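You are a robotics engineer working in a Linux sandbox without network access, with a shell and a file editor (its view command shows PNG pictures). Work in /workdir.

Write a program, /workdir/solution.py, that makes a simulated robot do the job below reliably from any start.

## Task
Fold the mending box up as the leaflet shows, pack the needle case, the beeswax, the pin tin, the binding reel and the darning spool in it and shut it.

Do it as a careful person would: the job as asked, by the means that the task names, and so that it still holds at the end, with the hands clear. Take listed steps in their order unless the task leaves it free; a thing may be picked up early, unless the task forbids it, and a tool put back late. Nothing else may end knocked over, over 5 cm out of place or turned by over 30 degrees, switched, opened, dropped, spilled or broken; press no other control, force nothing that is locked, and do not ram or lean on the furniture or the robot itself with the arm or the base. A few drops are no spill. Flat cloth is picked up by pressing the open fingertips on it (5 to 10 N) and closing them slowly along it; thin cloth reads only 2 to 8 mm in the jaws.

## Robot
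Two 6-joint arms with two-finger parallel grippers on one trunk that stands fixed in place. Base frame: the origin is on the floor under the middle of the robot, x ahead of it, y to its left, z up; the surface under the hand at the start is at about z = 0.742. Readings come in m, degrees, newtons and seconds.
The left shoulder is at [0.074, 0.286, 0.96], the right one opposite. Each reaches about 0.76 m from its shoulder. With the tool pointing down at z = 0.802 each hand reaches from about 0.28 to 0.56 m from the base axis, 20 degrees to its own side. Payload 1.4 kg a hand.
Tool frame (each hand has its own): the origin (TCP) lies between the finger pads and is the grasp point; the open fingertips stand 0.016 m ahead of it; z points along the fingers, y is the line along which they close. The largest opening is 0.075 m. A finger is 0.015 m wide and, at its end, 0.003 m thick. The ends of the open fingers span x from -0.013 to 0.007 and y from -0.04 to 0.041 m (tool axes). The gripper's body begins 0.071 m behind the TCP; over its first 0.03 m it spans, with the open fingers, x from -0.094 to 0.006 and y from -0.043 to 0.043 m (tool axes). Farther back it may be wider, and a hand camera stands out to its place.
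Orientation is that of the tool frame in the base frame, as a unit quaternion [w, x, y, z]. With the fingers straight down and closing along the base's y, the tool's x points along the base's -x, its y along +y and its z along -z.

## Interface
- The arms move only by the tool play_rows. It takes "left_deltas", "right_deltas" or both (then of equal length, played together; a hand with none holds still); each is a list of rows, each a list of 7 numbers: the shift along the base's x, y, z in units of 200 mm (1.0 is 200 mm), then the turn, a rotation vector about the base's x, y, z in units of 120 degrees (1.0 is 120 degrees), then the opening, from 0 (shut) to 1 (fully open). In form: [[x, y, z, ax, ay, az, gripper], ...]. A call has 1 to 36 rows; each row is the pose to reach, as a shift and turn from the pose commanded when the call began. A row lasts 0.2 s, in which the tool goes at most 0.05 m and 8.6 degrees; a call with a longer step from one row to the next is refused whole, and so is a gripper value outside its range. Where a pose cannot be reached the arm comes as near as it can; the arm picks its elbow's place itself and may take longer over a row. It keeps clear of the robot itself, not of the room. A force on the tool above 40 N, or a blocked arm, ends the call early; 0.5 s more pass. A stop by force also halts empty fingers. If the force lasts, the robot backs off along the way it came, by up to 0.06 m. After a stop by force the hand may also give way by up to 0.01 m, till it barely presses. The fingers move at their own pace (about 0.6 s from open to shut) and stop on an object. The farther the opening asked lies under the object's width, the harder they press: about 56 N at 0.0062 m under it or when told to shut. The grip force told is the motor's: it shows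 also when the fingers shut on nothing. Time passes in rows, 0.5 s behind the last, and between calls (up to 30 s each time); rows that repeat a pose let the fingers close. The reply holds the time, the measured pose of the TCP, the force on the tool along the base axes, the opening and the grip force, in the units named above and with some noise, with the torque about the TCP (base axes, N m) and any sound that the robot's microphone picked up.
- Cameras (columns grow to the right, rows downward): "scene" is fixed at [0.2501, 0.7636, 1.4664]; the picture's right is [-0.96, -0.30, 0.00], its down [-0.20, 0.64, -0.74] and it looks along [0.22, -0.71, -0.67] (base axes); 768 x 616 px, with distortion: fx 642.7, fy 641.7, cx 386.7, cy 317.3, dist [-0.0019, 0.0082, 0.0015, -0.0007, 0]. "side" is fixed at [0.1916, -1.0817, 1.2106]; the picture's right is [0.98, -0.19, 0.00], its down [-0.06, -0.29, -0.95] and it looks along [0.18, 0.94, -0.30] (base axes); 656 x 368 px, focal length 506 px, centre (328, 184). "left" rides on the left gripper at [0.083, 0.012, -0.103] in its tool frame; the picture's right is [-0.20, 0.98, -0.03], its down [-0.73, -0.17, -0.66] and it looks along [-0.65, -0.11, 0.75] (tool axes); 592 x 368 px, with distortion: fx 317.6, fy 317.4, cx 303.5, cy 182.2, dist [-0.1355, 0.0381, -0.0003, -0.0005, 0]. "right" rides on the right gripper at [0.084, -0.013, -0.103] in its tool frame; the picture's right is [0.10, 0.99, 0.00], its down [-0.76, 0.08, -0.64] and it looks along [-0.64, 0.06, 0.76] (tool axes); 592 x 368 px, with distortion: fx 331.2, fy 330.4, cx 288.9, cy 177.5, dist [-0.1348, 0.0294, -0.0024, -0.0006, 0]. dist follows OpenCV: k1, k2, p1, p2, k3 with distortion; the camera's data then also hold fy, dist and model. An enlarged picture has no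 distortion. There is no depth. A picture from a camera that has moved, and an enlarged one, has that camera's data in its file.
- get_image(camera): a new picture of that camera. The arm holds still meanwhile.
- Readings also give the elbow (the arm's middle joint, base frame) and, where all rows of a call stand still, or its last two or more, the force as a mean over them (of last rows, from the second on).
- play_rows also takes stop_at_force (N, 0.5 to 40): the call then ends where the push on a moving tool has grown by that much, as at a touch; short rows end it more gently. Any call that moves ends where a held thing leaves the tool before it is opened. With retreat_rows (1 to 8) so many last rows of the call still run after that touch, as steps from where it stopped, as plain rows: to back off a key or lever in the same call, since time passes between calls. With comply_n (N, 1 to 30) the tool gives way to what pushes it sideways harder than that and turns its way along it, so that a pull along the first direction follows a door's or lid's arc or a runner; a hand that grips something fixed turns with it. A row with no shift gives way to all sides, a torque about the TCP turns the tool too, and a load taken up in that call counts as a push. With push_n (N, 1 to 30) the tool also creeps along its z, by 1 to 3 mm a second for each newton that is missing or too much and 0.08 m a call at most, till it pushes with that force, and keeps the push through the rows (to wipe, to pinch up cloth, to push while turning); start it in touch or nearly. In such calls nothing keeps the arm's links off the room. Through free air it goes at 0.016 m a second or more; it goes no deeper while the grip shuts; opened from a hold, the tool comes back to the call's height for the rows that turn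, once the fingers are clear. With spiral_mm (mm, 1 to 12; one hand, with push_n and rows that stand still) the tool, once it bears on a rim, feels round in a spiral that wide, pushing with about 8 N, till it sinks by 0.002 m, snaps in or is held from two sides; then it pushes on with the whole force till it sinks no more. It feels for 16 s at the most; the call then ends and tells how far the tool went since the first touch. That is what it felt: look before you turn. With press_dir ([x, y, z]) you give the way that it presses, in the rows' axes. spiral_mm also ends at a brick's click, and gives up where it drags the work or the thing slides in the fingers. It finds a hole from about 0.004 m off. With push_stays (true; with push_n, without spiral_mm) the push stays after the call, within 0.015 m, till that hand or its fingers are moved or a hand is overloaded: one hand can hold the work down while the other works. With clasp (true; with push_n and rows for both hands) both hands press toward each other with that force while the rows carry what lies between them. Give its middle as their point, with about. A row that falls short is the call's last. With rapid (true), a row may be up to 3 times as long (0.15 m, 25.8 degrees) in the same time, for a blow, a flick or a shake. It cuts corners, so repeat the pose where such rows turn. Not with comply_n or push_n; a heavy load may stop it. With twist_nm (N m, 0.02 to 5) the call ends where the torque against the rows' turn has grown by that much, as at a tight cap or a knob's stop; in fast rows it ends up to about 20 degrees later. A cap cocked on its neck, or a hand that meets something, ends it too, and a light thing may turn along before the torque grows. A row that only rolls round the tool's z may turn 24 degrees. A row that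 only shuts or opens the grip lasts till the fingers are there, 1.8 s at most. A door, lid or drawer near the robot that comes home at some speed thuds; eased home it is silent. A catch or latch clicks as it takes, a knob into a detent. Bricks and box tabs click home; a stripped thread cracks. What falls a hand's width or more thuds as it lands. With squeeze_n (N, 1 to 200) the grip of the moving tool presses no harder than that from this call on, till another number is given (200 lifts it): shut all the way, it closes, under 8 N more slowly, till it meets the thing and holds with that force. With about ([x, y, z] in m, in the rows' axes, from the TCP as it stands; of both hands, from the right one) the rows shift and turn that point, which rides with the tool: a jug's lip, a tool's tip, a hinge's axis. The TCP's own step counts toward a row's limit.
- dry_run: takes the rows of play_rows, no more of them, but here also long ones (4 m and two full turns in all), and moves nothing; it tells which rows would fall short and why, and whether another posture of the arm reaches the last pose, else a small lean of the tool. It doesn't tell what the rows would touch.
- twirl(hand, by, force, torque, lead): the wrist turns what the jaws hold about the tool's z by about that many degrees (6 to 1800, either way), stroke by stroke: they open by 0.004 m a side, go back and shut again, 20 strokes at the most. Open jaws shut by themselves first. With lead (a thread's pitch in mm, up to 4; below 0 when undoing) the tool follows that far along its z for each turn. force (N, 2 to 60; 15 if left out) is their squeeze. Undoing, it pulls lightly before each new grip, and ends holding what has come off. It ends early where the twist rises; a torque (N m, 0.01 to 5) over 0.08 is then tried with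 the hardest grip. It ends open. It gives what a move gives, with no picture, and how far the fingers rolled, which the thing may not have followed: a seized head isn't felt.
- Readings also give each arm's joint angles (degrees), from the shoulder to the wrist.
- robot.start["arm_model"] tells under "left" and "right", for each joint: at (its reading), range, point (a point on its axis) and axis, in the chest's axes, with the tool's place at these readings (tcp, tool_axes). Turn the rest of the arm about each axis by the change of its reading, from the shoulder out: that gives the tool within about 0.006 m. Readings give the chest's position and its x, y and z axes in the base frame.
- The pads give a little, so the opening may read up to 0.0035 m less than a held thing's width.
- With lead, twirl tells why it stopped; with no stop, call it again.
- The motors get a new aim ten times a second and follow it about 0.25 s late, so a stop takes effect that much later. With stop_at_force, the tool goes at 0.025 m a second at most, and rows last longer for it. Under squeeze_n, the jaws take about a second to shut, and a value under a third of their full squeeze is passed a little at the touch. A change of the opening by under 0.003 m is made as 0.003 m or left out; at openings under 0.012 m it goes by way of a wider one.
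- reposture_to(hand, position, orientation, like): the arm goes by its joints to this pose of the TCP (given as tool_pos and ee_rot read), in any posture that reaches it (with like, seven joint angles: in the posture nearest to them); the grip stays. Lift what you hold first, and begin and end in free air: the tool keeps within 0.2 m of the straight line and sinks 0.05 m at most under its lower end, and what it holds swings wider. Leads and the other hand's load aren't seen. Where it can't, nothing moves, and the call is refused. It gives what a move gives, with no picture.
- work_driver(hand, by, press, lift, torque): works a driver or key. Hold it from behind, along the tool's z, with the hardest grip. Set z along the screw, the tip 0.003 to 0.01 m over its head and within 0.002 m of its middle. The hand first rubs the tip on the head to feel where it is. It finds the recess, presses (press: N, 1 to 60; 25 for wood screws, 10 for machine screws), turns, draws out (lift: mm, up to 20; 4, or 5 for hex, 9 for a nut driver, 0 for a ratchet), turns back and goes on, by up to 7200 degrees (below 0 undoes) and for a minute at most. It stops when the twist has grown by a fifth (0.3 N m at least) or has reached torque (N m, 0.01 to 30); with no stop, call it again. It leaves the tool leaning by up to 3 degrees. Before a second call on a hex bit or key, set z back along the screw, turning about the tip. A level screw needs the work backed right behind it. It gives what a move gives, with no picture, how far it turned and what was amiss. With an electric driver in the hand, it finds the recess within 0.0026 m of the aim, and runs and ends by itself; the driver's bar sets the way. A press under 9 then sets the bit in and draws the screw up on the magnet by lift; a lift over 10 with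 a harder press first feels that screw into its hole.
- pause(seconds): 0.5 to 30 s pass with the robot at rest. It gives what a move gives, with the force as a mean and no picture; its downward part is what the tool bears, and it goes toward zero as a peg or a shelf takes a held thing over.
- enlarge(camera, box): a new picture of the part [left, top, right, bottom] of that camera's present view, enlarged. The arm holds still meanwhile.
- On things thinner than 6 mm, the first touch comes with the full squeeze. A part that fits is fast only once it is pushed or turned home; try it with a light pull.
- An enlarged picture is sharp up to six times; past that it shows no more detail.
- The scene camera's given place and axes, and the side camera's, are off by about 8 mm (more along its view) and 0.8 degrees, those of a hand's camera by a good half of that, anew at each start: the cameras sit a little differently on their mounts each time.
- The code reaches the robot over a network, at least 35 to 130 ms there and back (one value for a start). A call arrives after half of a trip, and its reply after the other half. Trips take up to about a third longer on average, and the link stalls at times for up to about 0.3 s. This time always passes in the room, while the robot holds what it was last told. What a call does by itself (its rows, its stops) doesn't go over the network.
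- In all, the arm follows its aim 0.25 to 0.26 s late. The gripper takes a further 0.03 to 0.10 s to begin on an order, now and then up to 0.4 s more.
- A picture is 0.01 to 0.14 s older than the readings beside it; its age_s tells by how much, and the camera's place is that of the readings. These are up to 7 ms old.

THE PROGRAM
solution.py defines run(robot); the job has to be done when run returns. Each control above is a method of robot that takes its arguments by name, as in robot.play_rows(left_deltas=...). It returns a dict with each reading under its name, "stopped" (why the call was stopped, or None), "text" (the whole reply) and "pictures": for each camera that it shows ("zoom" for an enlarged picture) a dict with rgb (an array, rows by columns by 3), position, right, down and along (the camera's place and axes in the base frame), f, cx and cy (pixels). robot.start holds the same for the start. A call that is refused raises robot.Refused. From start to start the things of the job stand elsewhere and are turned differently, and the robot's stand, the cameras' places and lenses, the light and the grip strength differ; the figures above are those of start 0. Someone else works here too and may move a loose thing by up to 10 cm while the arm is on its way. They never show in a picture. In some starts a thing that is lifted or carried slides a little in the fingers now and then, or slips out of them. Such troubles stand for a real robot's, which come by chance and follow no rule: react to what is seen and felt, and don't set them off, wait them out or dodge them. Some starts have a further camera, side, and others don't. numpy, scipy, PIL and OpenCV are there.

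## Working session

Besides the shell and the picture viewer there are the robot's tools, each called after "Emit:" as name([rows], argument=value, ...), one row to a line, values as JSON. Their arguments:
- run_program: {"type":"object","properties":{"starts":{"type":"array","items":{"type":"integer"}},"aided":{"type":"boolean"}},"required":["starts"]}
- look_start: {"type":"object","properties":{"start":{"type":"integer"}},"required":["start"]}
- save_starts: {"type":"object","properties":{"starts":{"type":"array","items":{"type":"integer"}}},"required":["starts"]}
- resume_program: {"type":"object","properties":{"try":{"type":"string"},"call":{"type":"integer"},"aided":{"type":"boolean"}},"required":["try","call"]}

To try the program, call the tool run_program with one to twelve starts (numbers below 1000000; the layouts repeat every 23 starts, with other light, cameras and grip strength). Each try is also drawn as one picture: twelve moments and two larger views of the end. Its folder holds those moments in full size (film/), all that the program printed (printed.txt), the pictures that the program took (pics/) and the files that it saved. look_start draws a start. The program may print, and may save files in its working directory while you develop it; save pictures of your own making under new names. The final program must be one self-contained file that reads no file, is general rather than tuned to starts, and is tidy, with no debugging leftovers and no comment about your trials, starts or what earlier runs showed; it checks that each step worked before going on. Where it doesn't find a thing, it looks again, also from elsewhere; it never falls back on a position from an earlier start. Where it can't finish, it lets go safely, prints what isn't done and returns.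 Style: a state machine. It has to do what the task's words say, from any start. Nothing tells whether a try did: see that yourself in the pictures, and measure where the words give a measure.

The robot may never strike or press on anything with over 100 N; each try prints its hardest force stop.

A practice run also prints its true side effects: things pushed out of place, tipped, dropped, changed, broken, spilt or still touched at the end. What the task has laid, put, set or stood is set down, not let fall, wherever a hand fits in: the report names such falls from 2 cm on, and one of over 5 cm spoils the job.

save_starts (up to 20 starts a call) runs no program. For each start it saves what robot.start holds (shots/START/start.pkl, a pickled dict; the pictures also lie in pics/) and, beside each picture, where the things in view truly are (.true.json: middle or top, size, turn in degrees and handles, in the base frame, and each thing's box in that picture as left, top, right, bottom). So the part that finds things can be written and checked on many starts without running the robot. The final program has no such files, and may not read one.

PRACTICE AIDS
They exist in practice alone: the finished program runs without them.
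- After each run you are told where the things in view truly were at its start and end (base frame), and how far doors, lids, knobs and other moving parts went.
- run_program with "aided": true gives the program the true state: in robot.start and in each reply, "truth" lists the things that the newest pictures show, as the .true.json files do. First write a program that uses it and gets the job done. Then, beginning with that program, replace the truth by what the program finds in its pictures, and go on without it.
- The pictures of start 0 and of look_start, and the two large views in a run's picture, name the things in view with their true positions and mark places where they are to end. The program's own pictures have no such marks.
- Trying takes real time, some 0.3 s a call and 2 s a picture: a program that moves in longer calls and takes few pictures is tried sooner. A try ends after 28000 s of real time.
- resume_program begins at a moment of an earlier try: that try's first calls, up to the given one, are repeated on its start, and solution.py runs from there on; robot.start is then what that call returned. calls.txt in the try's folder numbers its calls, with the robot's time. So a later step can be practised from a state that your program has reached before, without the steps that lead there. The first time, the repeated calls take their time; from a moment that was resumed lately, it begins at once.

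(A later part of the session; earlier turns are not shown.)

```bash
cd /workdir; cat /tmp/dryA.txt | tail -20; cut -c1-170 runs/051_start95/log.txt | grep -v "\. r[ao]\|glance\|SAVED st" | head -110
```

```text
The box is folded, packed and shut.
# 5 cpu 96 sim 1003 moves 13 min merit [0.46, 0.5, 0.58]
The box is folded, packed and shut.
# 20 cpu 158 sim 965 moves 10 min merit [0.42, 0.47, 0.6]
The box is folded, packed and shut.
# 6 cpu 78 sim 964 moves 10 min merit [0.32, 0.6, 0.6]
The box is folded, packed and shut.
# 9 cpu 113 sim 989 moves 12 min merit [0.31, 0.34, 0.35]
Not done: square the side walls, lock the front wall, raise the back wall, fold the wings and the flap, pack the items, shut the lid.
Trouble in trying to lock the front wall: there is no place for the box where the hands can work on it.
# 16 cpu 257 sim 652 moves 12 min merit [0.35, 0.39, 0.42]
The box is folded, packed and shut.
# 17 cpu 143 sim 943 moves 9 min merit [0.46, 0.61, 0.61]
[443 0s] SAVED lock_front
[443 0s] place [ 0.34  0.16 -7.5 ] 0.54 5.24 0.04
[443 0s] == carrying left panel=sideL along=40 twist=0 skew=0 flip=-1 1.0
[455 794s]     . grip err [-0.01  0.03 -0.32] F 0.0 w 2.1 
[461 802s]   survey (0.342 0.160 -7)  826 0.88 ERR 0.8mm 0.2 
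[464 813s] == rolling right x=0 skew=0 flip=-1 tilt=30 0.62
[511 846s]     . press err [-2.43  2.63  2.7 ] F 0.0 w 17.8 front=90/90 inner=77/90 top=85/90
[516 852s]     . lock err [-4.09 -6.62  2.25] F 12.6 w 15.5 front=90/90 inner=101/90 top=80/90
[517 853s]   REPLY ['heard: click, click']
[519 854s]     . lock err [-4.07 -6.94 -8.07] F 15.6 w 15.5 front=90/90 inner=100/90 top=81/90
[529 872s]   survey (0.342 0.159 -8) front=90 inner=45 710 0.89 inner ERR 1.4mm 0.7 
[531 878s]   survey (0.342 0.158 -8) front=89 inner=101 875 0.88 inner ERR 0.7mm 0.8 earR-9
[534 887s]   survey (0.342 0.158 -8) front=89 inner=94 912 0.83 earR inner ERR 0.7mm 0.7 top+13 inner-4 earL-5
[537 898s]   survey (0.343 0.158 -8) front=88 inner=95 1098 0.85 inner ERR 0.9mm 0.7 top+6 earL-6
[539 903s]   survey (0.343 0.158 -8) front=89 inner=85 1133 0.82 earR inner ERR 1.2mm 0.7 top+15 earL-7 inner-14 earR-8
[539 903s] SAVED raise_back
[539 903s] place [  0.38   0.24 -22.5 ] 0.6 5.46 0.05
[539 903s] == carrying left panel=sideL along=0 twist=0 skew=0 flip=1 1.0
[550 918s]     . grip err [ 0.29 -1.94  0.25] F 0.0 w 2.1 earL=90/83 earR=90/82 inner=98/85 top=80/96
[556 930s]   survey (0.383 0.239 -22)  725 0.90 ERR 1.5mm 0.1 earL-7 top+16 inner-13
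[556 930s] == rocking left crease=back side=sideL skew=46 flip=-1 angle=90 0.79
[568 943s]     . grip err [0.7  0.96 0.76] F 0.0 w 2.1 earL=90/83 inner=98/85 top=80/96
[570 946s]     . bend err [2.32 3.46 3.12] F 0.0 w 2.1 back=83/90 earL=90/83 inner=98/85 lid=7/0 top=80/96
[577 966s]   survey (0.383 0.238 -22) back=37 691 0.86 ERR 0.6mm 0.2 earL-7 top+16
[577 966s] SAVED fold_wings
[577 966s] == edge_fold left panel=flap along=-40 skew=30 flip=-1 twist=35 sink=0 angle=108 0.76
[589 988s]     . grip err [ 0.4  -0.86  3.1 ] F 0.0 w 3.2 flap=35/1
[591 991s]     . bend err [0.51 0.65 1.81] F 0.0 w 3.2 flap=106/108
[597 999s]   survey (0.386 0.238 -22) flap=53 733 0.87 ERR 0.9mm 0.6 earL-7 top+16
[597 999s] == edge_fold left panel=wingL along=40 skew=-30 flip=-1 twist=35 sink=0 angle=100 0.34
[606 1016s]     . grip err [ 1.94 -1.67  2.69] F 0.0 w 3.6 earL=90/83 wingL=31/0
[608 1020s]     . bend err [ 2.87 -2.06  2.3 ] F 0.0 w 3.2 wingL=94/100
[614 1026s]   survey (0.386 0.237 -22) wingL=45 741 0.86 ERR 0.6mm 0.1 earL-7 top+16
[614 1026s] place [  0.38   0.28 -75.  ] 0.58 7.83 0.03
[614 1026s] == carrying left panel=sideL along=-40 twist=0 skew=0 flip=-1 1.0
[626 1047s]     . grip err [ 1.19  0.65 -0.94] F 0.0 w 2.1 earL=90/83 earR=90/77 inner=98/85 top=80/96
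[632 1056s]   survey (0.383 0.280 -75)  728 0.89 ERR 2.3mm 0.7 earL-6 top+15 inner-13 earR-9
[632 1056s] == edge_fold left panel=wingL along=-40 skew=15 flip=-1 twist=0 sink=25 angle=150 0.84
[644 1070s]     . grip err [-0.6  -2.04 -0.94] F 0.0 w 2.1 earL=90/84
[646 1074s]     . bend err [ 0.07 -0.84  0.34] F 0.0 w 2.1 wingL=149/150
[653 1093s]   survey (0.384 0.278 -74) wingL=89 744 0.84 inner ERR 1.7mm 0.4 earL-6 top+19 inner-5 earR-8
[655 1097s]   survey (0.384 0.279 -74) wingL=88 944 0.83 ERR 1.5mm 0.3 top+24 inner-10 earL-6 earR-8
[655 1097s] place [   0.38    0.32 -105.  ] 0.63 4.83 0.03
[655 1097s] == carrying left panel=sideL along=-40 twist=0 skew=0 flip=-1 1.0
[666 1111s]     . grip err [-0.84  1.61  1.09] F 0.0 w 2.1 earL=90/83 earR=90/81 inner=98/87 top=80/103
[672 1119s]   survey (0.381 0.319 -105)  836 0.88 earL earR ERR 2.7mm 0.7 top+21 earL-6 inner-12 earR-6
[674 1126s]   survey (0.381 0.319 -105)  901 0.87 earL earR ERR 2.8mm 0.7 top+21 earL-6 inner-12 earR-6
[676 1130s]   survey (0.381 0.319 -105)  1206 0.86 earL earR ERR 2.8mm 0.7 top+21 inner-11 earR-6 earL-6
[678 1135s]   survey (0.381 0.319 -105)  1317 0.86 earL earR ERR 2.6mm 0.7 earL-5 top+21 inner-11 earR-6
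[680 1140s]   survey (0.381 0.319 -105)  1339 0.85 earL earR ERR 2.4mm 0.7 top+20 earL-5 inner-12 earR-5
[680 1140s] == edge_fold left panel=wingR along=-40 skew=0 flip=1 twist=35 sink=0 angle=100 0.88
[692 1161s]     . grip err [-2.71 -1.2   6.68] F 0.0 w 4.0 earR=90/84 lid=5/1 wingR=29/3
[694 1164s]     . bend err [-4.58  1.55  4.93] F 0.0 w 3.6 earR=90/84 wingR=93/100
[700 1173s]   survey (0.382 0.318 -104) wingR=46 812 0.89 earL earR wingR ERR 2.3mm 0.7 top+17 earL-6 inner-12 earR-6
[702 1178s]   survey (0.382 0.319 -104) wingR=45 1030 0.85 earL earR wingR ERR 1.9mm 0.7 earL-6 top+17 inner-12 earR-5
[704 1183s]   survey (0.382 0.319 -104) wingR=45 1211 0.87 earL earR wingR ERR 1.8mm 0.7 top+16 earR-5 inner-12 earL-6
[706 1191s]   survey (0.382 0.319 -104) wingR=46 1338 0.85 earL earR ERR 1.8mm 0.7 earL-6 top+17 inner-12 earR-4
[708 1198s]   survey (0.382 0.319 -104) wingR=46 1509 0.83 earL earR ERR 1.9mm 0.7 top+16 earL-6 inner-12 earR-5
[708 1198s] == edge_fold left panel=wingR along=-40 skew=-15 flip=1 twist=0 sink=25 angle=150 0.84
[720 1216s]     . grip err [0.95 3.06 3.17] F 0.0 w 2.1 earR=90/84
[722 1220s]     . bend err [-0.13  2.86  3.42] F 0.0 w 2.1 wingR=149/150
[729 1239s]   survey (0.380 0.315 -103) wingR=88 817 0.89 earR ERR 2.8mm 0.0 top+16 earL-6 inner-12 earR-5
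[731 1244s]   survey (0.379 0.315 -103) wingR=88 913 0.89 ERR 2.7mm 0.0 earR-5 top+16 inner-12 earL-6
[731 1244s] SAVED pack_items
[734 1250s] == pack beeswax right yaw=0 tilt=-42 play=18 yaw=0 tilt=-42 slot=(46, -27) turn=0 0.86 0.36
[745 1266s]   grip 27.7 [44.32 28.07 20.19]
[760 1291s] == pack needle case left yaw=180 tilt=-42 play=18 yaw=0 tilt=-42 slot=(0, 2) turn=210 0.83 0.76
[771 1309s]   grip 28.3 [48.82 29.29 17.57]
[785 1330s] == pack darning spool left yaw=75 tilt=-30 play=18 yaw=0 tilt=-30 slot=(-46, -27) turn=30 0.9 0.9
[796 1346s]   grip 31.1 [30.09 30.09 30.09]
[810 1368s] == pack binding reel right yaw=105 tilt=-42 play=18 yaw=0 tilt=-42 slot=(46, 31) turn=0 0.85 0.31
[812 1372s]   item binding reel None [0. 0. 0.]
[819 1380s]   grip 38.4 [38.06 38.06 20.03]
[834 1406s] == pack pin tin left yaw=180 tilt=-30 play=18 yaw=0 tilt=-30 slot=(-46, 31) turn=300 0.89 0.9
[845 1423s]   grip 37.6 [38.06 38.06 21.03]
[857 1443s]   item beeswax None [0. 0. 0.]
[862 1448s]   survey (0.381 0.314 -102)  890 0.88 earR ERR 2.2mm 0.3 top+19 earL+33 inner-9 earR-5
[864 1454s]   survey (0.381 0.314 -102)  989 0.84 earL earR ERR 2.1mm 0.3 top+19 earR-5 inner-9 earL+33
[866 1458s]   survey (0.381 0.315 -102)  1155 0.86 earL earR ERR 1.7mm 0.3 top+18 earR-5 inner-12 earL-5
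[868 1464s]   survey (0.381 0.315 -102)  1417 0.85 earL earR ERR 1.6mm 0.3 earL-5 top+19 inner-12 earR-5
[870 1469s]   survey (0.381 0.315 -102)  1511 0.83 earL earR ERR 1.9mm 0.3 top+18 inner-12 earL-5 earR-5
[870 1469s] SAVED shut_lid
[870 1469s] place [   0.42    0.24 -142.5 ] 0.59 7.29 0.07
[870 1469s] == carrying left panel=sideL along=-40 twist=0 skew=0 flip=-1 1.0
[882 1490s]     . grip err [ 0.08 -0.32  0.51] F 0.0 w 2.1 earL=90/84 earR=90/84 inner=98/87 top=80/98
[888 1500s]   survey (0.420 0.240 -142)  800 0.83 earR ERR 0.5mm 0.1 top+12 earR-10 inner-12 earL+13
[890 1506s]   survey (0.420 0.240 -142)  955 0.80 earL earR ERR 0.6mm 0.1 top+13 earR-7 inner-14 earL-7
[892 1510s]   survey (0.420 0.240 -142)  1121 0.80 earL earR ERR 0.5mm 0.1 top+13 inner-7 earL-7 earR-7
[894 1517s]   survey (0.420 0.240 -142)  1311 0.80 earL earR ERR 0.5mm 0.1 top+10 earR-8
[896 1522s]   survey (0.420 0.240 -142)  1430 0.78 earL earR ERR 0.5mm 0.1 top+13 inner-6 earL-6 earR-7
[896 1522s] == steadying left depth=8 skew=0 flip=-1 0.9
[904 1538s] == lid_push right x=0 tilt=52 bearing=120 roll=-30 0.8
[923 1560s]     . lower err [ 1.24 -2.66  2.89] F 2.5 w 0.0 earL=91/83 earR=91/83 lid=24/32 top=83/93
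[925 1561s]     . lower err [ 2.39 -6.01  2.35] F 3.6 w 0.0 back=91/90 earL=91/83 earR=91/83 lid=37/34 top=83/93
[927 1562s]     . lower err [ 2.41 -5.29  5.6 ] F 2.9 w 0.0 back=91/90 earL=91/83 earR=91/83 lid=42/42 top=83/93
[929 1563s]     . lower err [ 3.69 -3.9   0.5 ] F 3.0 w 0.0 back=91/90 earL=91/83 earR=91/83 lid=52/50 top=83/93
[931 1564s]     . lower err [ 3.35 -3.1   1.35] F 2.5 w 0.0 back=91/90 earL=91/83 earR=91/83 lid=59/58 top=83/93
[935 1567s]   lowered 229 0.89 ERR 1.5mm 0.2 top+8 earL-6 earR-9 wingR-36
[935 1567s] == tucking left x=0 skew=0 flip=-1 1.0
[953 1590s]     . tuck err [ 1.31 -0.65 -0.25] F 2.5 w 44.5 earR=90/81 flap=68/70 lid=65/63 rearR=90/83 top=83/92
[957 1593s]     . tuck err [ 1.49 -1.18 -0.59] F 3.3 w 44.7 back=86/90 earR=90/81 flap=81/90 lid=71/65 rearR=90/83 top=83/92
[963 1597s]     . tuck err [ 2.08 -1.07 -0.59] F 3.8 w 44.7 back=85/90 earR=90/81 flap=91/103 lid=75/68 rearR=89/83 top=83/92
[967 1600s]     . tuck err [ 2.27 -1.07 -1.  ] F 4.0 w 44.9 back=85/90 earR=90/81 flap=95/111 lid=79/72 rearR=89/83 top=83/92
[973 1604s]     . tuck err [2.48 1.17 0.89] F 4.0 w 44.7 back=86/90 earR=90/81 flap=104/111 lid=84/78 rearR=89/83 top=83/92
[975 1606s]     . free err [ 0.21 -0.6   0.12] F 2.0 w 48.7 back=86/90 earR=90/81 flap=90/97 lid=84/79 rearR=89/83 top=83/92
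[977 1607s]     . free err [0.03 0.88 0.02] F 2.0 w 51.9 back=86/90 earR=90/81 flap=90/97 lid=84/79 rearR=89/83 top=83/92
[979 1608s]     . free err [0.18 0.58 0.01] F 2.0 w 51.9 back=86/90 earR=90/81 flap=90/97 lid=84/79 rearR=89/83 top=83/92
[981 1609s]     . shut err [-1.19 -0.72 -0.38] F 4.0 w 51.9 earL=90/83 flap=85/90 lid=95/90 rearR=90/83 top=83/92
[983 1611s]     . press err [-1.57 -1.35  1.42] F 12.0 w 51.9 earL=90/83 flap=85/90 lid=95/90 rearR=90/83 top=83/92
[990 1632s]   survey (0.422 0.238 -142) back=88 lid=93 581 0.82 earL earR ERR 2.2mm 0.6 earR-5 flap+37 earL-8 sideR+5 wingR-24
```

```bash
cd /workdir && ls && wc -l src/*.py && cat build.sh && cat /tmp/dryA.txt | tail -30
```

```text
__pycache__
ba.py
build.sh
data.py
dev.py
dry.py
ed.py
feas.py
flat.py
kfit.py
kfit2.py
kfit3.py
kp.py
last.sh
mk.sh
mock.py
mont.py
old
pics
plot.py
rect.py
runs
shots
solution.py
src
start0
t1.py
t2.py
t3.py
t4.py
t5.py
t6.py
top.py
tr.py
why.py
   276 src/arm.py
    93 src/base.py
   115 src/bench.py
   140 src/carton.py
    90 src/debug.py
   275 src/hands.py
   168 src/job.py
     1 src/k.py
    26 src/p.py
   156 src/plan.py
     3 src/r.py
   152 src/things.py
   227 src/track.py
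    43 src/vision.py
   232 src/watch.py
   332 src/ways.py
  2329 total
#!/bin/bash
# dev build; extra modules (e.g. r) are appended
cd /workdir/src; cat $(for m in base carton vision track things arm bench watch ways plan hands job debug "$@"; do echo $m.py; done) > ../solution.py; python3 -m py_compile ../solution.py
The box is folded, packed and shut.
# 5 cpu 96 sim 1003 moves 13 min merit [0.46, 0.5, 0.58]
The box is folded, packed and shut.
# 20 cpu 158 sim 965 moves 10 min merit [0.42, 0.47, 0.6]
The box is folded, packed and shut.
# 6 cpu 78 sim 964 moves 10 min merit [0.32, 0.6, 0.6]
The box is folded, packed and shut.
# 9 cpu 113 sim 989 moves 12 min merit [0.31, 0.34, 0.35]
Not done: square the side walls, lock the front wall, raise the back wall, fold the wings and the flap, pack the items, shut the lid.
Trouble in trying to lock the front wall: there is no place for the box where the hands can work on it.
# 16 cpu 257 sim 652 moves 12 min merit [0.35, 0.39, 0.42]
The box is folded, packed and shut.
# 17 cpu 143 sim 943 moves 9 min merit [0.46, 0.61, 0.61]
```

```bash
cd /workdir && cat src/job.py
```

```text
# ---------------------------------------------------------------------------------------------
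# The job, as a state machine. After every action the next state is read from what was seen.
# ---------------------------------------------------------------------------------------------

FLOOR = list(itertools.product((-60, 0, 60), (-45, 0, 45)))
POSTURES = [dict(tilt=tilt, bearing=bearing, roll=roll, follow=follow) for tilt, step in ((0, 360), (20, 60), (40, 45))
            for bearing in range(0, 360, step) for roll in range(0, 360, 45) for follow in (0, 0.7)]
State = namedtuple('State', 'task due action tries')


class Job(Hands):
    def __init__(self, robot):
        super().__init__(robot)
        self.ready, self.upset = False, False
        self.squared, self.packed, self.bends, self.tries = set(), set(), {}, Counter()

    def states(self):
        """The states in the leaflet's order: the task, whether it is still due, its action, and how often that may run."""
        def open_tray(due):
            return lambda: not self.locked and due()

        return [State('clear the hands', lambda: self.upset, self.recover, 30),
                State('find the box', lambda: not self.ready, self.prepare, 3),
                State('raise the side walls', open_tray(lambda: self.under(70, SIDES)), self.raise_side, 16),
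                State('fold in the ears', open_tray(lambda: self.box['front'] < 40 and self.under(80, EARS)), self.fold_ear, 14),
                State('raise the front wall', open_tray(lambda: self.under(14, ['front'])), lambda: self.rock('front', 65, 0), 5),
                State('square the side walls', open_tray(lambda: set(SIDES) - self.squared), self.square_side, 14),
                State('lock the front wall', lambda: not self.locked, self.roll_front, 6),
                State('raise the back wall', lambda: self.under(22, ['back']), lambda: self.rock('back', 90, 10), 5),
                State('fold the wings and the flap', lambda: not self.lid_down() and self.under(82, WINGS) + self.under(42, ['flap']), self.fold_edge, 14),
                State('pack the items', lambda: len(self.packed) < len(KINDS), self.pack, 20),
                State('shut the lid', lambda: self.box['back'] + self.box['lid'] < 176, self.shut, 5)]

    def run(self):
        """Go from state to state till nothing is due, or a state has had its tries or runs into the same trouble again and again."""
        troubles = Counter()
        while state := next((state for state in self.states() if state.due()), None):
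            if self.tries[state.task] == state.tries or max(troubles.values(), default=0) > 4:
                break
            if self.ready and not self.tries[state.task]: save(self, state.task.split()[0] + '_' + state.task.split()[2])  #D
            self.tries[state.task] += 1
            try:
                state.action()
            except (Stuck, self.robot.Refused) as trouble:
                log('STUCK', state.task, trouble); save(self, 'stuck%d' % SPY.n)  #D
                troubles[state.task, str(trouble)] += 1
                self.upset = True
        if state:
            with suppress(Stuck, self.robot.Refused):
                self.let_go()
            print('Not done: %s.' % ', '.join(state.task for state in self.states()[1:] if state.due()))
            print(*('Trouble in trying to %s: %s.' % pair for pair in troubles), sep='\n')
        else:
            print('The box is folded, packed and shut.')

    def under(self, angle, creases):
        return [name for name in creases if self.box[name] < angle]

    def lid_down(self):
        return self.box['back'] + self.box['lid'] > 135

    def overbend(self, crease, usual, wanted):
        """How far to bend a crease: farther than last time by as much as it then sprang back too far."""
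        return min(max(usual, self.bends[crease] + min(wanted - self.box[crease], 10)), usual + 20) if crease in self.bends else usual

    def bend(self, steps):
        plan = self.work(steps)
        self.bends[plan.step.worked[0]] = plan.option.get('angle', 0)

    def recover(self):
        self.let_go()
        if self.ready:
            self.survey(*self.worked)
        self.upset = False

    def prepare(self):
        self.find_blank()
        self.map_ground([self.fixed_shot(min(self.fixed))])
        shots = [shot for arm in self.arms for shot in self.calibrate(arm)]
        for y in (0.35, 0.1, -0.1):
            shots += self.view_from(vec(0.42, y, self.table), 0.42)
        self.park(*self.arms)
        self.refind_blank()
        self.map_ground(shots + [self.fixed_shot(min(self.fixed))])
        self.seek_items(KINDS)
        self.ground.mark_board(self.items.values())
        show_ground(self, shots)  #D
        self.ready = True

    def raise_side(self):
        """A flat side wall gives no hold; so one of its ears is lifted first, and the wall swung up by that in two goes."""
        steps = []
        for side in self.under(70, SIDES):
            ears = ['ear' + side[-1], 'rear' + side[-1]]
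            if self.box[side] < 25 and len(self.under(18, ears)) == 2:
                steps += [Step(ear_lift, choices(ear=[ear], flip=FLIPS, follow=[0.35]), [ear], pin=(20, FLOOR)) for ear in ears]
            else:
                ear = max(ears, key=self.box.angles.get)
                angle, backward, dwell = (85, 0, 0) if self.box[side] < 25 else (152, 12, 10)
                options = choices(ear=[ear], twist=(0, 12, 24, 36), skew=range(-50, 71, 15), flip=FLIPS, angle=[angle], backward=[backward])
                steps.append(Step(side_fold, options, [side, ear], dwell))
        self.work(steps)

    def fold_ear(self):
        self.bend([Step(ear_fold, [dict(posture, ear=ear, angle=self.overbend(ear, 153, 89)) for posture in POSTURES], [ear], 8, (12, FLOOR))
                   for ear in self.under(80, EARS)])
        self.squared.clear()

    def rock(self, crease, angle, dwell):
        self.work([Step(rocking, choices(crease=[crease], side=SIDES, skew=(0, 10, 20, 30, 38, 46), flip=FLIPS, angle=[angle]), [crease], dwell)])

    def square_side(self):
        steps = [carry_step([side], [], [95 - self.box[side]], worked=[side], dwell=5) for side in SIDES if side not in self.squared]
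        self.squared.update(self.work(steps).step.worked)

    def roll_front(self):
        """The narrow top cannot be told from the inner wall by sight, but it is always the first to bend."""
        curl = self.box['top'] + self.box['inner']
        top = min(0.9 * curl, 56)
        self.box = self.box.bent(top=top, inner=curl - top)
        self.squared.clear()
        options = choices(x=(-30, 0, 30), skew=(-40, -20, 0, 20, 40), flip=FLIPS, tilt=(20, 30, 40))
        self.work([Step(rolling, options, ['front', 'inner'], pin=(25, list(itertools.product((-50, -25, 0, 25, 50), (10, 35)))))])

    def fold_edge(self):
        """Wings take two goes, as the wrist cannot turn far enough for one."""
        bends = [('flap', self.overbend('flap', 108, 52), 0)] if self.box['flap'] < 42 else []
        bends += [(wing, 100, 0) if self.box[wing] < 30 else (wing, self.overbend(wing, 150, 89), 10) for wing in self.under(82, WINGS)]
        self.bend([Step(edge_fold, choices(panel=[panel], along=(-40, 40), skew=range(-60, 61, 15), flip=FLIPS, twist=(0, 18, 35),
                                           sink=(0, 20, 40) if panel == 'flap' else (0, 25), angle=[angle]), [panel], dwell) for panel, angle, dwell in bends])

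    def pack(self):
        """Pack the item that is hardest to reach; after the last one, see that all lie where the lid can shut over them."""
        self.worked, left = (), [name for name in KINDS if name not in self.packed]
        found = set(left) - set(self.seek_items(left))
        if not found:
            raise Stuck('the %s is nowhere to be seen' % left[0])
        name = max(sorted(found), key=lambda name: min(np.linalg.norm(self.items[name].T[:3, 3] - arm.base) for arm in self.arms))
        self.transfer(name)
        self.packed.add(name)
        if len(self.packed) == len(KINDS):
            unseen = self.spot_items(KINDS, self.view_from(self.box.at(0, 0), 0.26))
            if unseen:
                self.seek_items(unseen)
            self.packed = {name for name, item in self.items.items() if stowed(self.box, item)}
            self.survey()

    def shut(self):
        def team_at(*terms):
            if self.box not in stocks:
                stocks[self.box] = [Repertoire(self.box, step) for step in steps]
            return self.duet(stocks[self.box][0], stocks[self.box][1:], *terms)

        stocks, skews = {}, range(-45, 46, 15)
        steps = [Step(lid_push, choices(x=(-30, 0, 30), tilt=(30, 40, 52), bearing=range(120, 241, 20), roll=(-30, 0, 30, 150, 180, 210))),
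                 Step(steadying, choices(depth=(8, 10, 13), skew=skews, flip=FLIPS)), Step(tucking, choices(x=(-25, 0, 25), skew=skews, flip=FLIPS))]
        push, hold, tuck = self.arrange(team_at)
        self.worked = ('back', 'lid', 'flap')
        self.lower_lid(push, hold)
        self.tuck_flap(push, tuck)
        self.survey('back', 'lid')


def run(robot):
    robot = spy(robot)  #D
    Job(robot).run()
```

```bash
cd /workdir && cat src/hands.py
```

```text
# ---------------------------------------------------------------------------------------------
# Carrying out the steps
# ---------------------------------------------------------------------------------------------

# worked: the creases that it bends. dwell: seconds to hold the bend. pin: the other hand's force, and where it may press.
Step = namedtuple('Step', 'script options worked dwell pin', defaults=((), 0, None))
FLIPS = (1, -1)
SLOTS = [(0, 2), (-46, -27), (46, -27), (-46, 31), (46, 31)]


def carry_step(panels, route, twists=(0,), **more):
    return Step(carrying, choices(panel=panels, along=(-40, 0, 40), twist=twists, skew=(-45, -20, 0, 20, 45), flip=FLIPS, route=[route]), **more)


class Hands(Planner):
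    def __init__(self, robot):
        super().__init__(robot)
        self.worked = ()

    @property
    def locked(self):
        """Without its tabs in the floor the front wall springs open."""
        return self.box['front'] > 78 and self.box['top'] + self.box['inner'] > 160

    def way(self, plan):
        return plan.step.script(self.box, **plan.option)[0]

    def arrange(self, team_at):
        """The plans that `team_at` gives, after sliding the carton to where it gives good ones if need be."""
        for moves in range(6):
            team = team_at(np.eye(4), -1, 9)
            if worth(team) > (0.3 if moves == 0 else 0.15 - 0.15 * moves):
                return team
            try:
                route = self.better_place(team_at)
                plan = self.slide_plan(route)
            except Stuck:
                if team:
                    return team
                raise
            self.perform(plan)
        raise Stuck('the box does not get to where the hands can work on it')

    def slide_plan(self, route):
        """A plan for sliding the carton along as much of the route as one hold allows."""
        box = self.box
        walls = [side for side in SIDES if box[side] > 30] + (['front'] if self.locked else [])
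        for least, length in itertools.product((0.3, -0.3), range(len(route), 0, -1)):
            steps = [carry_step(walls, route[:length])]
            if not self.locked:
                steps.append(Step(dragging, choices(spot=[(0, 0), (-40, -30), (40, -30), (-40, 30), (40, 30)], roll=range(0, 360, 30),
                                                    tilt=(0, -22, 22, -42, 42), route=[[box.placed(T) for T in route[:length]]])))
            for step in steps:
                plan = self.plan(Repertoire(box, step), least=least)
                if plan:
                    return plan
        raise Stuck('no hand can take hold of the box to move it')

    def work(self, steps):
        """Do whichever of these steps comes easiest."""
        def team_at(*terms):
            if self.box not in stocks:
                stocks[self.box] = [Repertoire(self.box, step) for step in steps]
            return best_team([self.plan(stock, *terms)] for stock in stocks[self.box])

        stocks = {}
        plan, = self.arrange(team_at)
        self.perform(plan)
        return plan

    def approach(self, plan):
        """Bring the hand to its first station, and give its way for the carton as it is seen from there."""
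        log('==', plan.step.script.__name__, plan.arm.side, *['%s=%s' % kv for kv in plan.option.items() if kv[0] not in ('route', 'item', 'others')], plan.merit)  #D
        first = self.way(plan)[0]
        self.travel(plan.arm, plan.arm.reach(first.T), first.gap)
        self.glance(plan.arm)
        return self.way(plan)

    def go(self, arm, way, *phases, speed=0.06, **options):
        self.follow({arm: [(s.T, s.gap, s.push) for s in way if s.phase in phases]}, speed, **options)

    def bear(self, arm, stations):
        """Push through the stations, with as much force as it takes to keep up with them."""
        extra = 0
        for s in stations:
            usual, way = np.linalg.norm(s.push), unit(s.push)
            for _ in range(4):
                force = usual + np.clip(extra, -usual, 5)
                self.move(arm, shifted(s.T, GIVE * force * way), gap=s.gap, push=force * way, speed=0.04)
                lag = apply(arm.aim, TIP) - arm.tip
                extra = force - usual + 230 * lag @ way
                if lag @ way < 3 * MM or force == usual + 5:
                    break
            trace(self, arm, s)  #D
            if lag @ way > 3 * MM and np.linalg.norm(lag) > 0.018:
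                raise Stuck('the card is jammed')

    def lock(self, arm, stations):
        """Work the pinched double wall shut over the floor, then drag it down until its tabs click. The other hand holds against it."""
        def strain(s):
            counter = pinning - 0.5 * s.push * (1, 1, 0)
            self.follow({arm: [(shifted(s.T, GIVE * s.push), s.gap, s.push)], other: [(other.aim, 0.0, counter)]})
            self.take(self.robot.pause(seconds=0.8))

        other, self.heard = self.other(arm), ''
        pinning = other.push
        for down in (2, -10, 12, -10, 12, 0):
            strain(stations[0]._replace(gap=0.0, push=self.box.along(0, -15, -down)))
            if arm.width < 0.011:
                break
        if not 0.006 < arm.width < 0.011:
            raise Stuck('the double wall does not close')
        for s in stations:
            if 'click' not in self.heard:
                strain(s)
                trace(self, arm, s)  #D
        strain(stations[0]._replace(push=np.zeros(3)))

    def perform(self, plan):
        """Carry out a plan for one hand, and see what has come of it."""
        arm, other, step = plan.arm, self.other(plan.arm), plan.step
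        self.park(arm if step.pin else other)
        if step.pin:
            self.travel(other, other.reach(shifted(plan.pin, 0.04 * UP)), 0.0)
            self.move(other, shifted(plan.pin, 0.004 * UP), speed=0.05)
            self.move(other, push=-step.pin[0] * UP)
        way, self.worked = self.approach(plan), step.worked
        try:
            for phase in dict.fromkeys(s.phase for s in way[1:]):
                part = [s for s in way if s.phase == phase]
                if phase in ('bend', 'raise', 'roll') and part[0].push.any():
                    self.bear(arm, part)
                elif phase == 'lock':
                    self.lock(arm, part)
                else:
                    self.go(arm, way, phase, speed=0.03 if phase in ('meet', 'grip', 'press') else 0.06)
                    if phase in ('grip', 'bend', 'lift', 'press'): trace(self, arm, part[-1])  #D
                if phase == 'near':
                    self.settle(arm)
                if phase == 'drag':
                    self.settle(arm, within=3 * MM, free={arm: np.eye(3)[:2]})
                if phase in ('grip', 'press') and not MM < arm.width < (0.013 if phase == 'grip' else 0.028):
                    raise Stuck('the fingers missed the card')
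                if phase in ('bend', 'carry') and step.dwell:
                    self.take(self.robot.pause(seconds=step.dwell))
        finally:
            reached = min(reversed(part), key=lambda s: np.dot(apart(s.T, arm.T), (1, 0.1))).box
            self.adopt(reached if step.script in (carrying, dragging) else reached.placed(self.box.T))
        if step.pin:
            self.park(arm)
            self.move(other)
            self.move(other, shifted(other.aim, 0.04 * UP))
        self.survey(*step.worked)

    def let_go(self):
        """Put back whatever is held, and take both hands away from the work; one that pins the carton goes last."""
        if self.source and self.source[0].width > 0.012:
            arm, way = self.source
            self.travel(arm, arm.reach(way[0].T))
            self.move(arm, way[2].T)
        self.source = None
        for arm in sorted(self.arms, key=lambda arm: -arm.push[2]):
            if self.clearances(arm, arm.q[None], arm.width).min() < 0.03:
                gap = min(arm.width + 0.016, OPEN) if arm.gap < arm.width - MM else arm.gap
                with suppress(Stuck):
                    self.play({arm: [(arm.q, gap, np.zeros(3))]}, 0.05, squeeze_n=200)
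                ways = [np.clip(arm.reach(shifted(backed(arm.T, back), (ahead, 0, up))), arm.low, arm.high)
                        for back, ahead, up in ((0.055, 0, 0), (0.035, 0, 0.025), (0, 0, 0.055), (0, 0.03, 0.055))]
                room = [np.minimum(self.clearances(arm, np.linspace(arm.q, q, 8), gap), 0.01).sum() for q in ways]
                self.play({arm: [(ways[np.argmax(room)], gap, np.zeros(3))]}, 0.07)
            self.park(arm)

    def transfer(self, name):
        """Take an item from wherever it is and set it down in the carton."""
        def team_at(*terms):
            if self.box not in stocks:
                stocks[self.box] = []
                for tilt, yaws in itertools.product((0, 15, -15, 30, -30, 42, -42), [range(0, 360, 15)] if item.round else [(0, 180), (90, 270)]):
                    pick = Repertoire(self.box, Step(picking, choices(item=[item], yaw=yaws, tilt=[tilt], play=(18, 10), others=[others()])))
                    picks = list(filter(None, (self.plan(pick, arms=[arm]) for arm in self.arms)))
                    options = choices(item=[item], yaw=yaws[:1], tilt=[tilt], slot=SLOTS, turn=range(0, 360, 30), others=[others()])
                    stocks[self.box] += itertools.product(picks, [Repertoire(self.box, Step(stowing, options))] if picks else [])
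            return best_team([pick, self.plan(stock, *terms, arms=[pick.arm])] for pick, stock in stocks[self.box] if pick.merit > terms[1])

        def others():
            return [other for other in self.items.values() if other.name != name]

        item, stocks = self.items[name], {}
        self.mind(but=name)
        pick, stow = self.arrange(team_at)
        arm, way = pick.arm, self.way(pick)
        log('== pack', name, arm.side, *['%s=%s' % kv for p in (pick, stow) for kv in p.option.items() if kv[0] not in ('item', 'others')], pick.merit, stow.merit)  #D
        self.park(self.other(arm))
        self.travel(arm, arm.reach(way[0].T), way[0].gap)
        shot = self.hand_shot(arm)
        unseen = self.spot_items([name], [shot]) and self.spot_items([name], self.views_of(item.T[None, :3, 3], 0.11))
        self.mind(but=name)
        seen = self.items[name]
        turn = wrap(2 * (heading(seen.T) - heading(item.T))) / 2
        if unseen and shot.shows(item.balls[:, :3], shot.T).mean() > 0.9 or apart(seen.T, item.T)[0] > 0.012 or abs(turn) > 15 * DEG and not item.round:
            raise Stuck('the %s has been moved' % name)
        seen = seen.placed(pose(rot(UP * turn * (not item.round)) @ item.T[:3, :3], (*seen.T[:2, 3], item.T[2, 3])))
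        way = picking(self.box, **{**pick.option, 'item': seen})[0]
        self.go(arm, way, 'near')
        self.settle(arm)
        self.go(arm, way, 'meet', speed=0.04)
        self.settle(arm, within=1.5 * MM)
        self.move(arm, gap=0.0, squeeze_n=14)
        self.take(self.robot.pause(seconds=1))
        log('  grip', arm.width / MM, seen.size / MM)  #D
        if arm.width < 0.012:
            raise Stuck('the fingers missed the %s' % name)
        self.source = arm, way
        self.go(arm, way, 'lift')
        self.travel(arm, arm.reach(self.way(stow)[0].T), margin=0.02)
        self.glance()
        over, near, down, _ = self.way(stow)
        self.move(arm, over.T, near.T, speed=0.06)
        self.settle(arm)
        self.move(arm, shifted(down.T, -3 * MM * UP), speed=0.03)
        if arm.width < 0.012:
            raise Stuck('the %s has slipped out' % name)
        self.source = None
        self.move(arm, gap=arm.width + 9 * MM, speed=0.01)
        self.items[name] = item.placed(self.box.T @ pose(rot(UP * stow.option['turn'] * DEG), vec(*stow.option['slot'], 1.5) * MM))
        self.move(arm, over.T, speed=0.06, squeeze_n=200)
        self.mind()

    def lower_lid(self, push, hold):
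        """One hand steadies the tray while the other brings the lid over until its wings are between the walls."""
        self.park(push.arm)
        steady = self.approach(hold)
        self.go(hold.arm, steady, 'near')
        self.settle(hold.arm)
        self.go(hold.arm, steady, 'meet', 'hold', speed=0.03)
        way = self.approach(push)
        self.go(push.arm, way, 'near')
        self.settle(push.arm)
        self.bear(push.arm, [s for s in way if s.phase == 'raise'])
        self.bear(push.arm, [s for s in way if s.phase == 'lower'])
        self.go(hold.arm, steady, 'leave', speed=0.03)
        self.box = self.box.bent(back=90, lid=58)

    def tuck_flap(self, push, tuck):
        """The second hand takes over the lid, and tucks the flap in while the first stands behind the carton."""
        one, two = push.arm, tuck.arm
        result = find_carton(self.box, self.views_of(self.box.outline(), 0.02) + [self.hand_shot(two)], 0.016, 6, ('lid', 'flap'))
        check_box(self, result, [], self.box, 'lowered', [])  #D
        if share(result.found)[0] > 50 and share(result.found)[1] > 0.5:
            self.adopt(result.box)
        two.bias = np.zeros(3)
        way, behind = self.approach(tuck), self.way(push)
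        self.go(two, way, 'near')
        self.settle(two)
        self.go(two, way, 'hold', speed=0.03)
        self.go(one, behind, 'round')
        self.settle(one)
        brace, = (s.T for s in behind if s.phase == 'brace')
        self.move(one, brace, speed=0.03)
        back, unloaded = self.box.along(0, 1), (one.bias, two.bias)
        for s in way:
            if s.phase == 'free':
                one.bias, two.bias = unloaded
            if s.phase in ('tuck', 'free', 'shut', 'press'):
                counter = -back * max(s.push @ back, 0)
                self.follow({two: [(shifted(s.T, GIVE * s.push), s.gap, s.push)], one: [(shifted(brace, GIVE * counter), 0.0, counter)]}, 0.03)
                if s.phase == 'tuck':
                    self.settle(one, two, within=1.5 * MM, free={one: [back], two: [back, UP]})
                trace(self, two, s)  #D
        self.take(self.robot.pause(seconds=8))
        self.go(one, behind, 'leave')
        self.go(two, way, 'ease', 'leave')
        self.box = self.box.bent(back=88, lid=93, flap=86)
```

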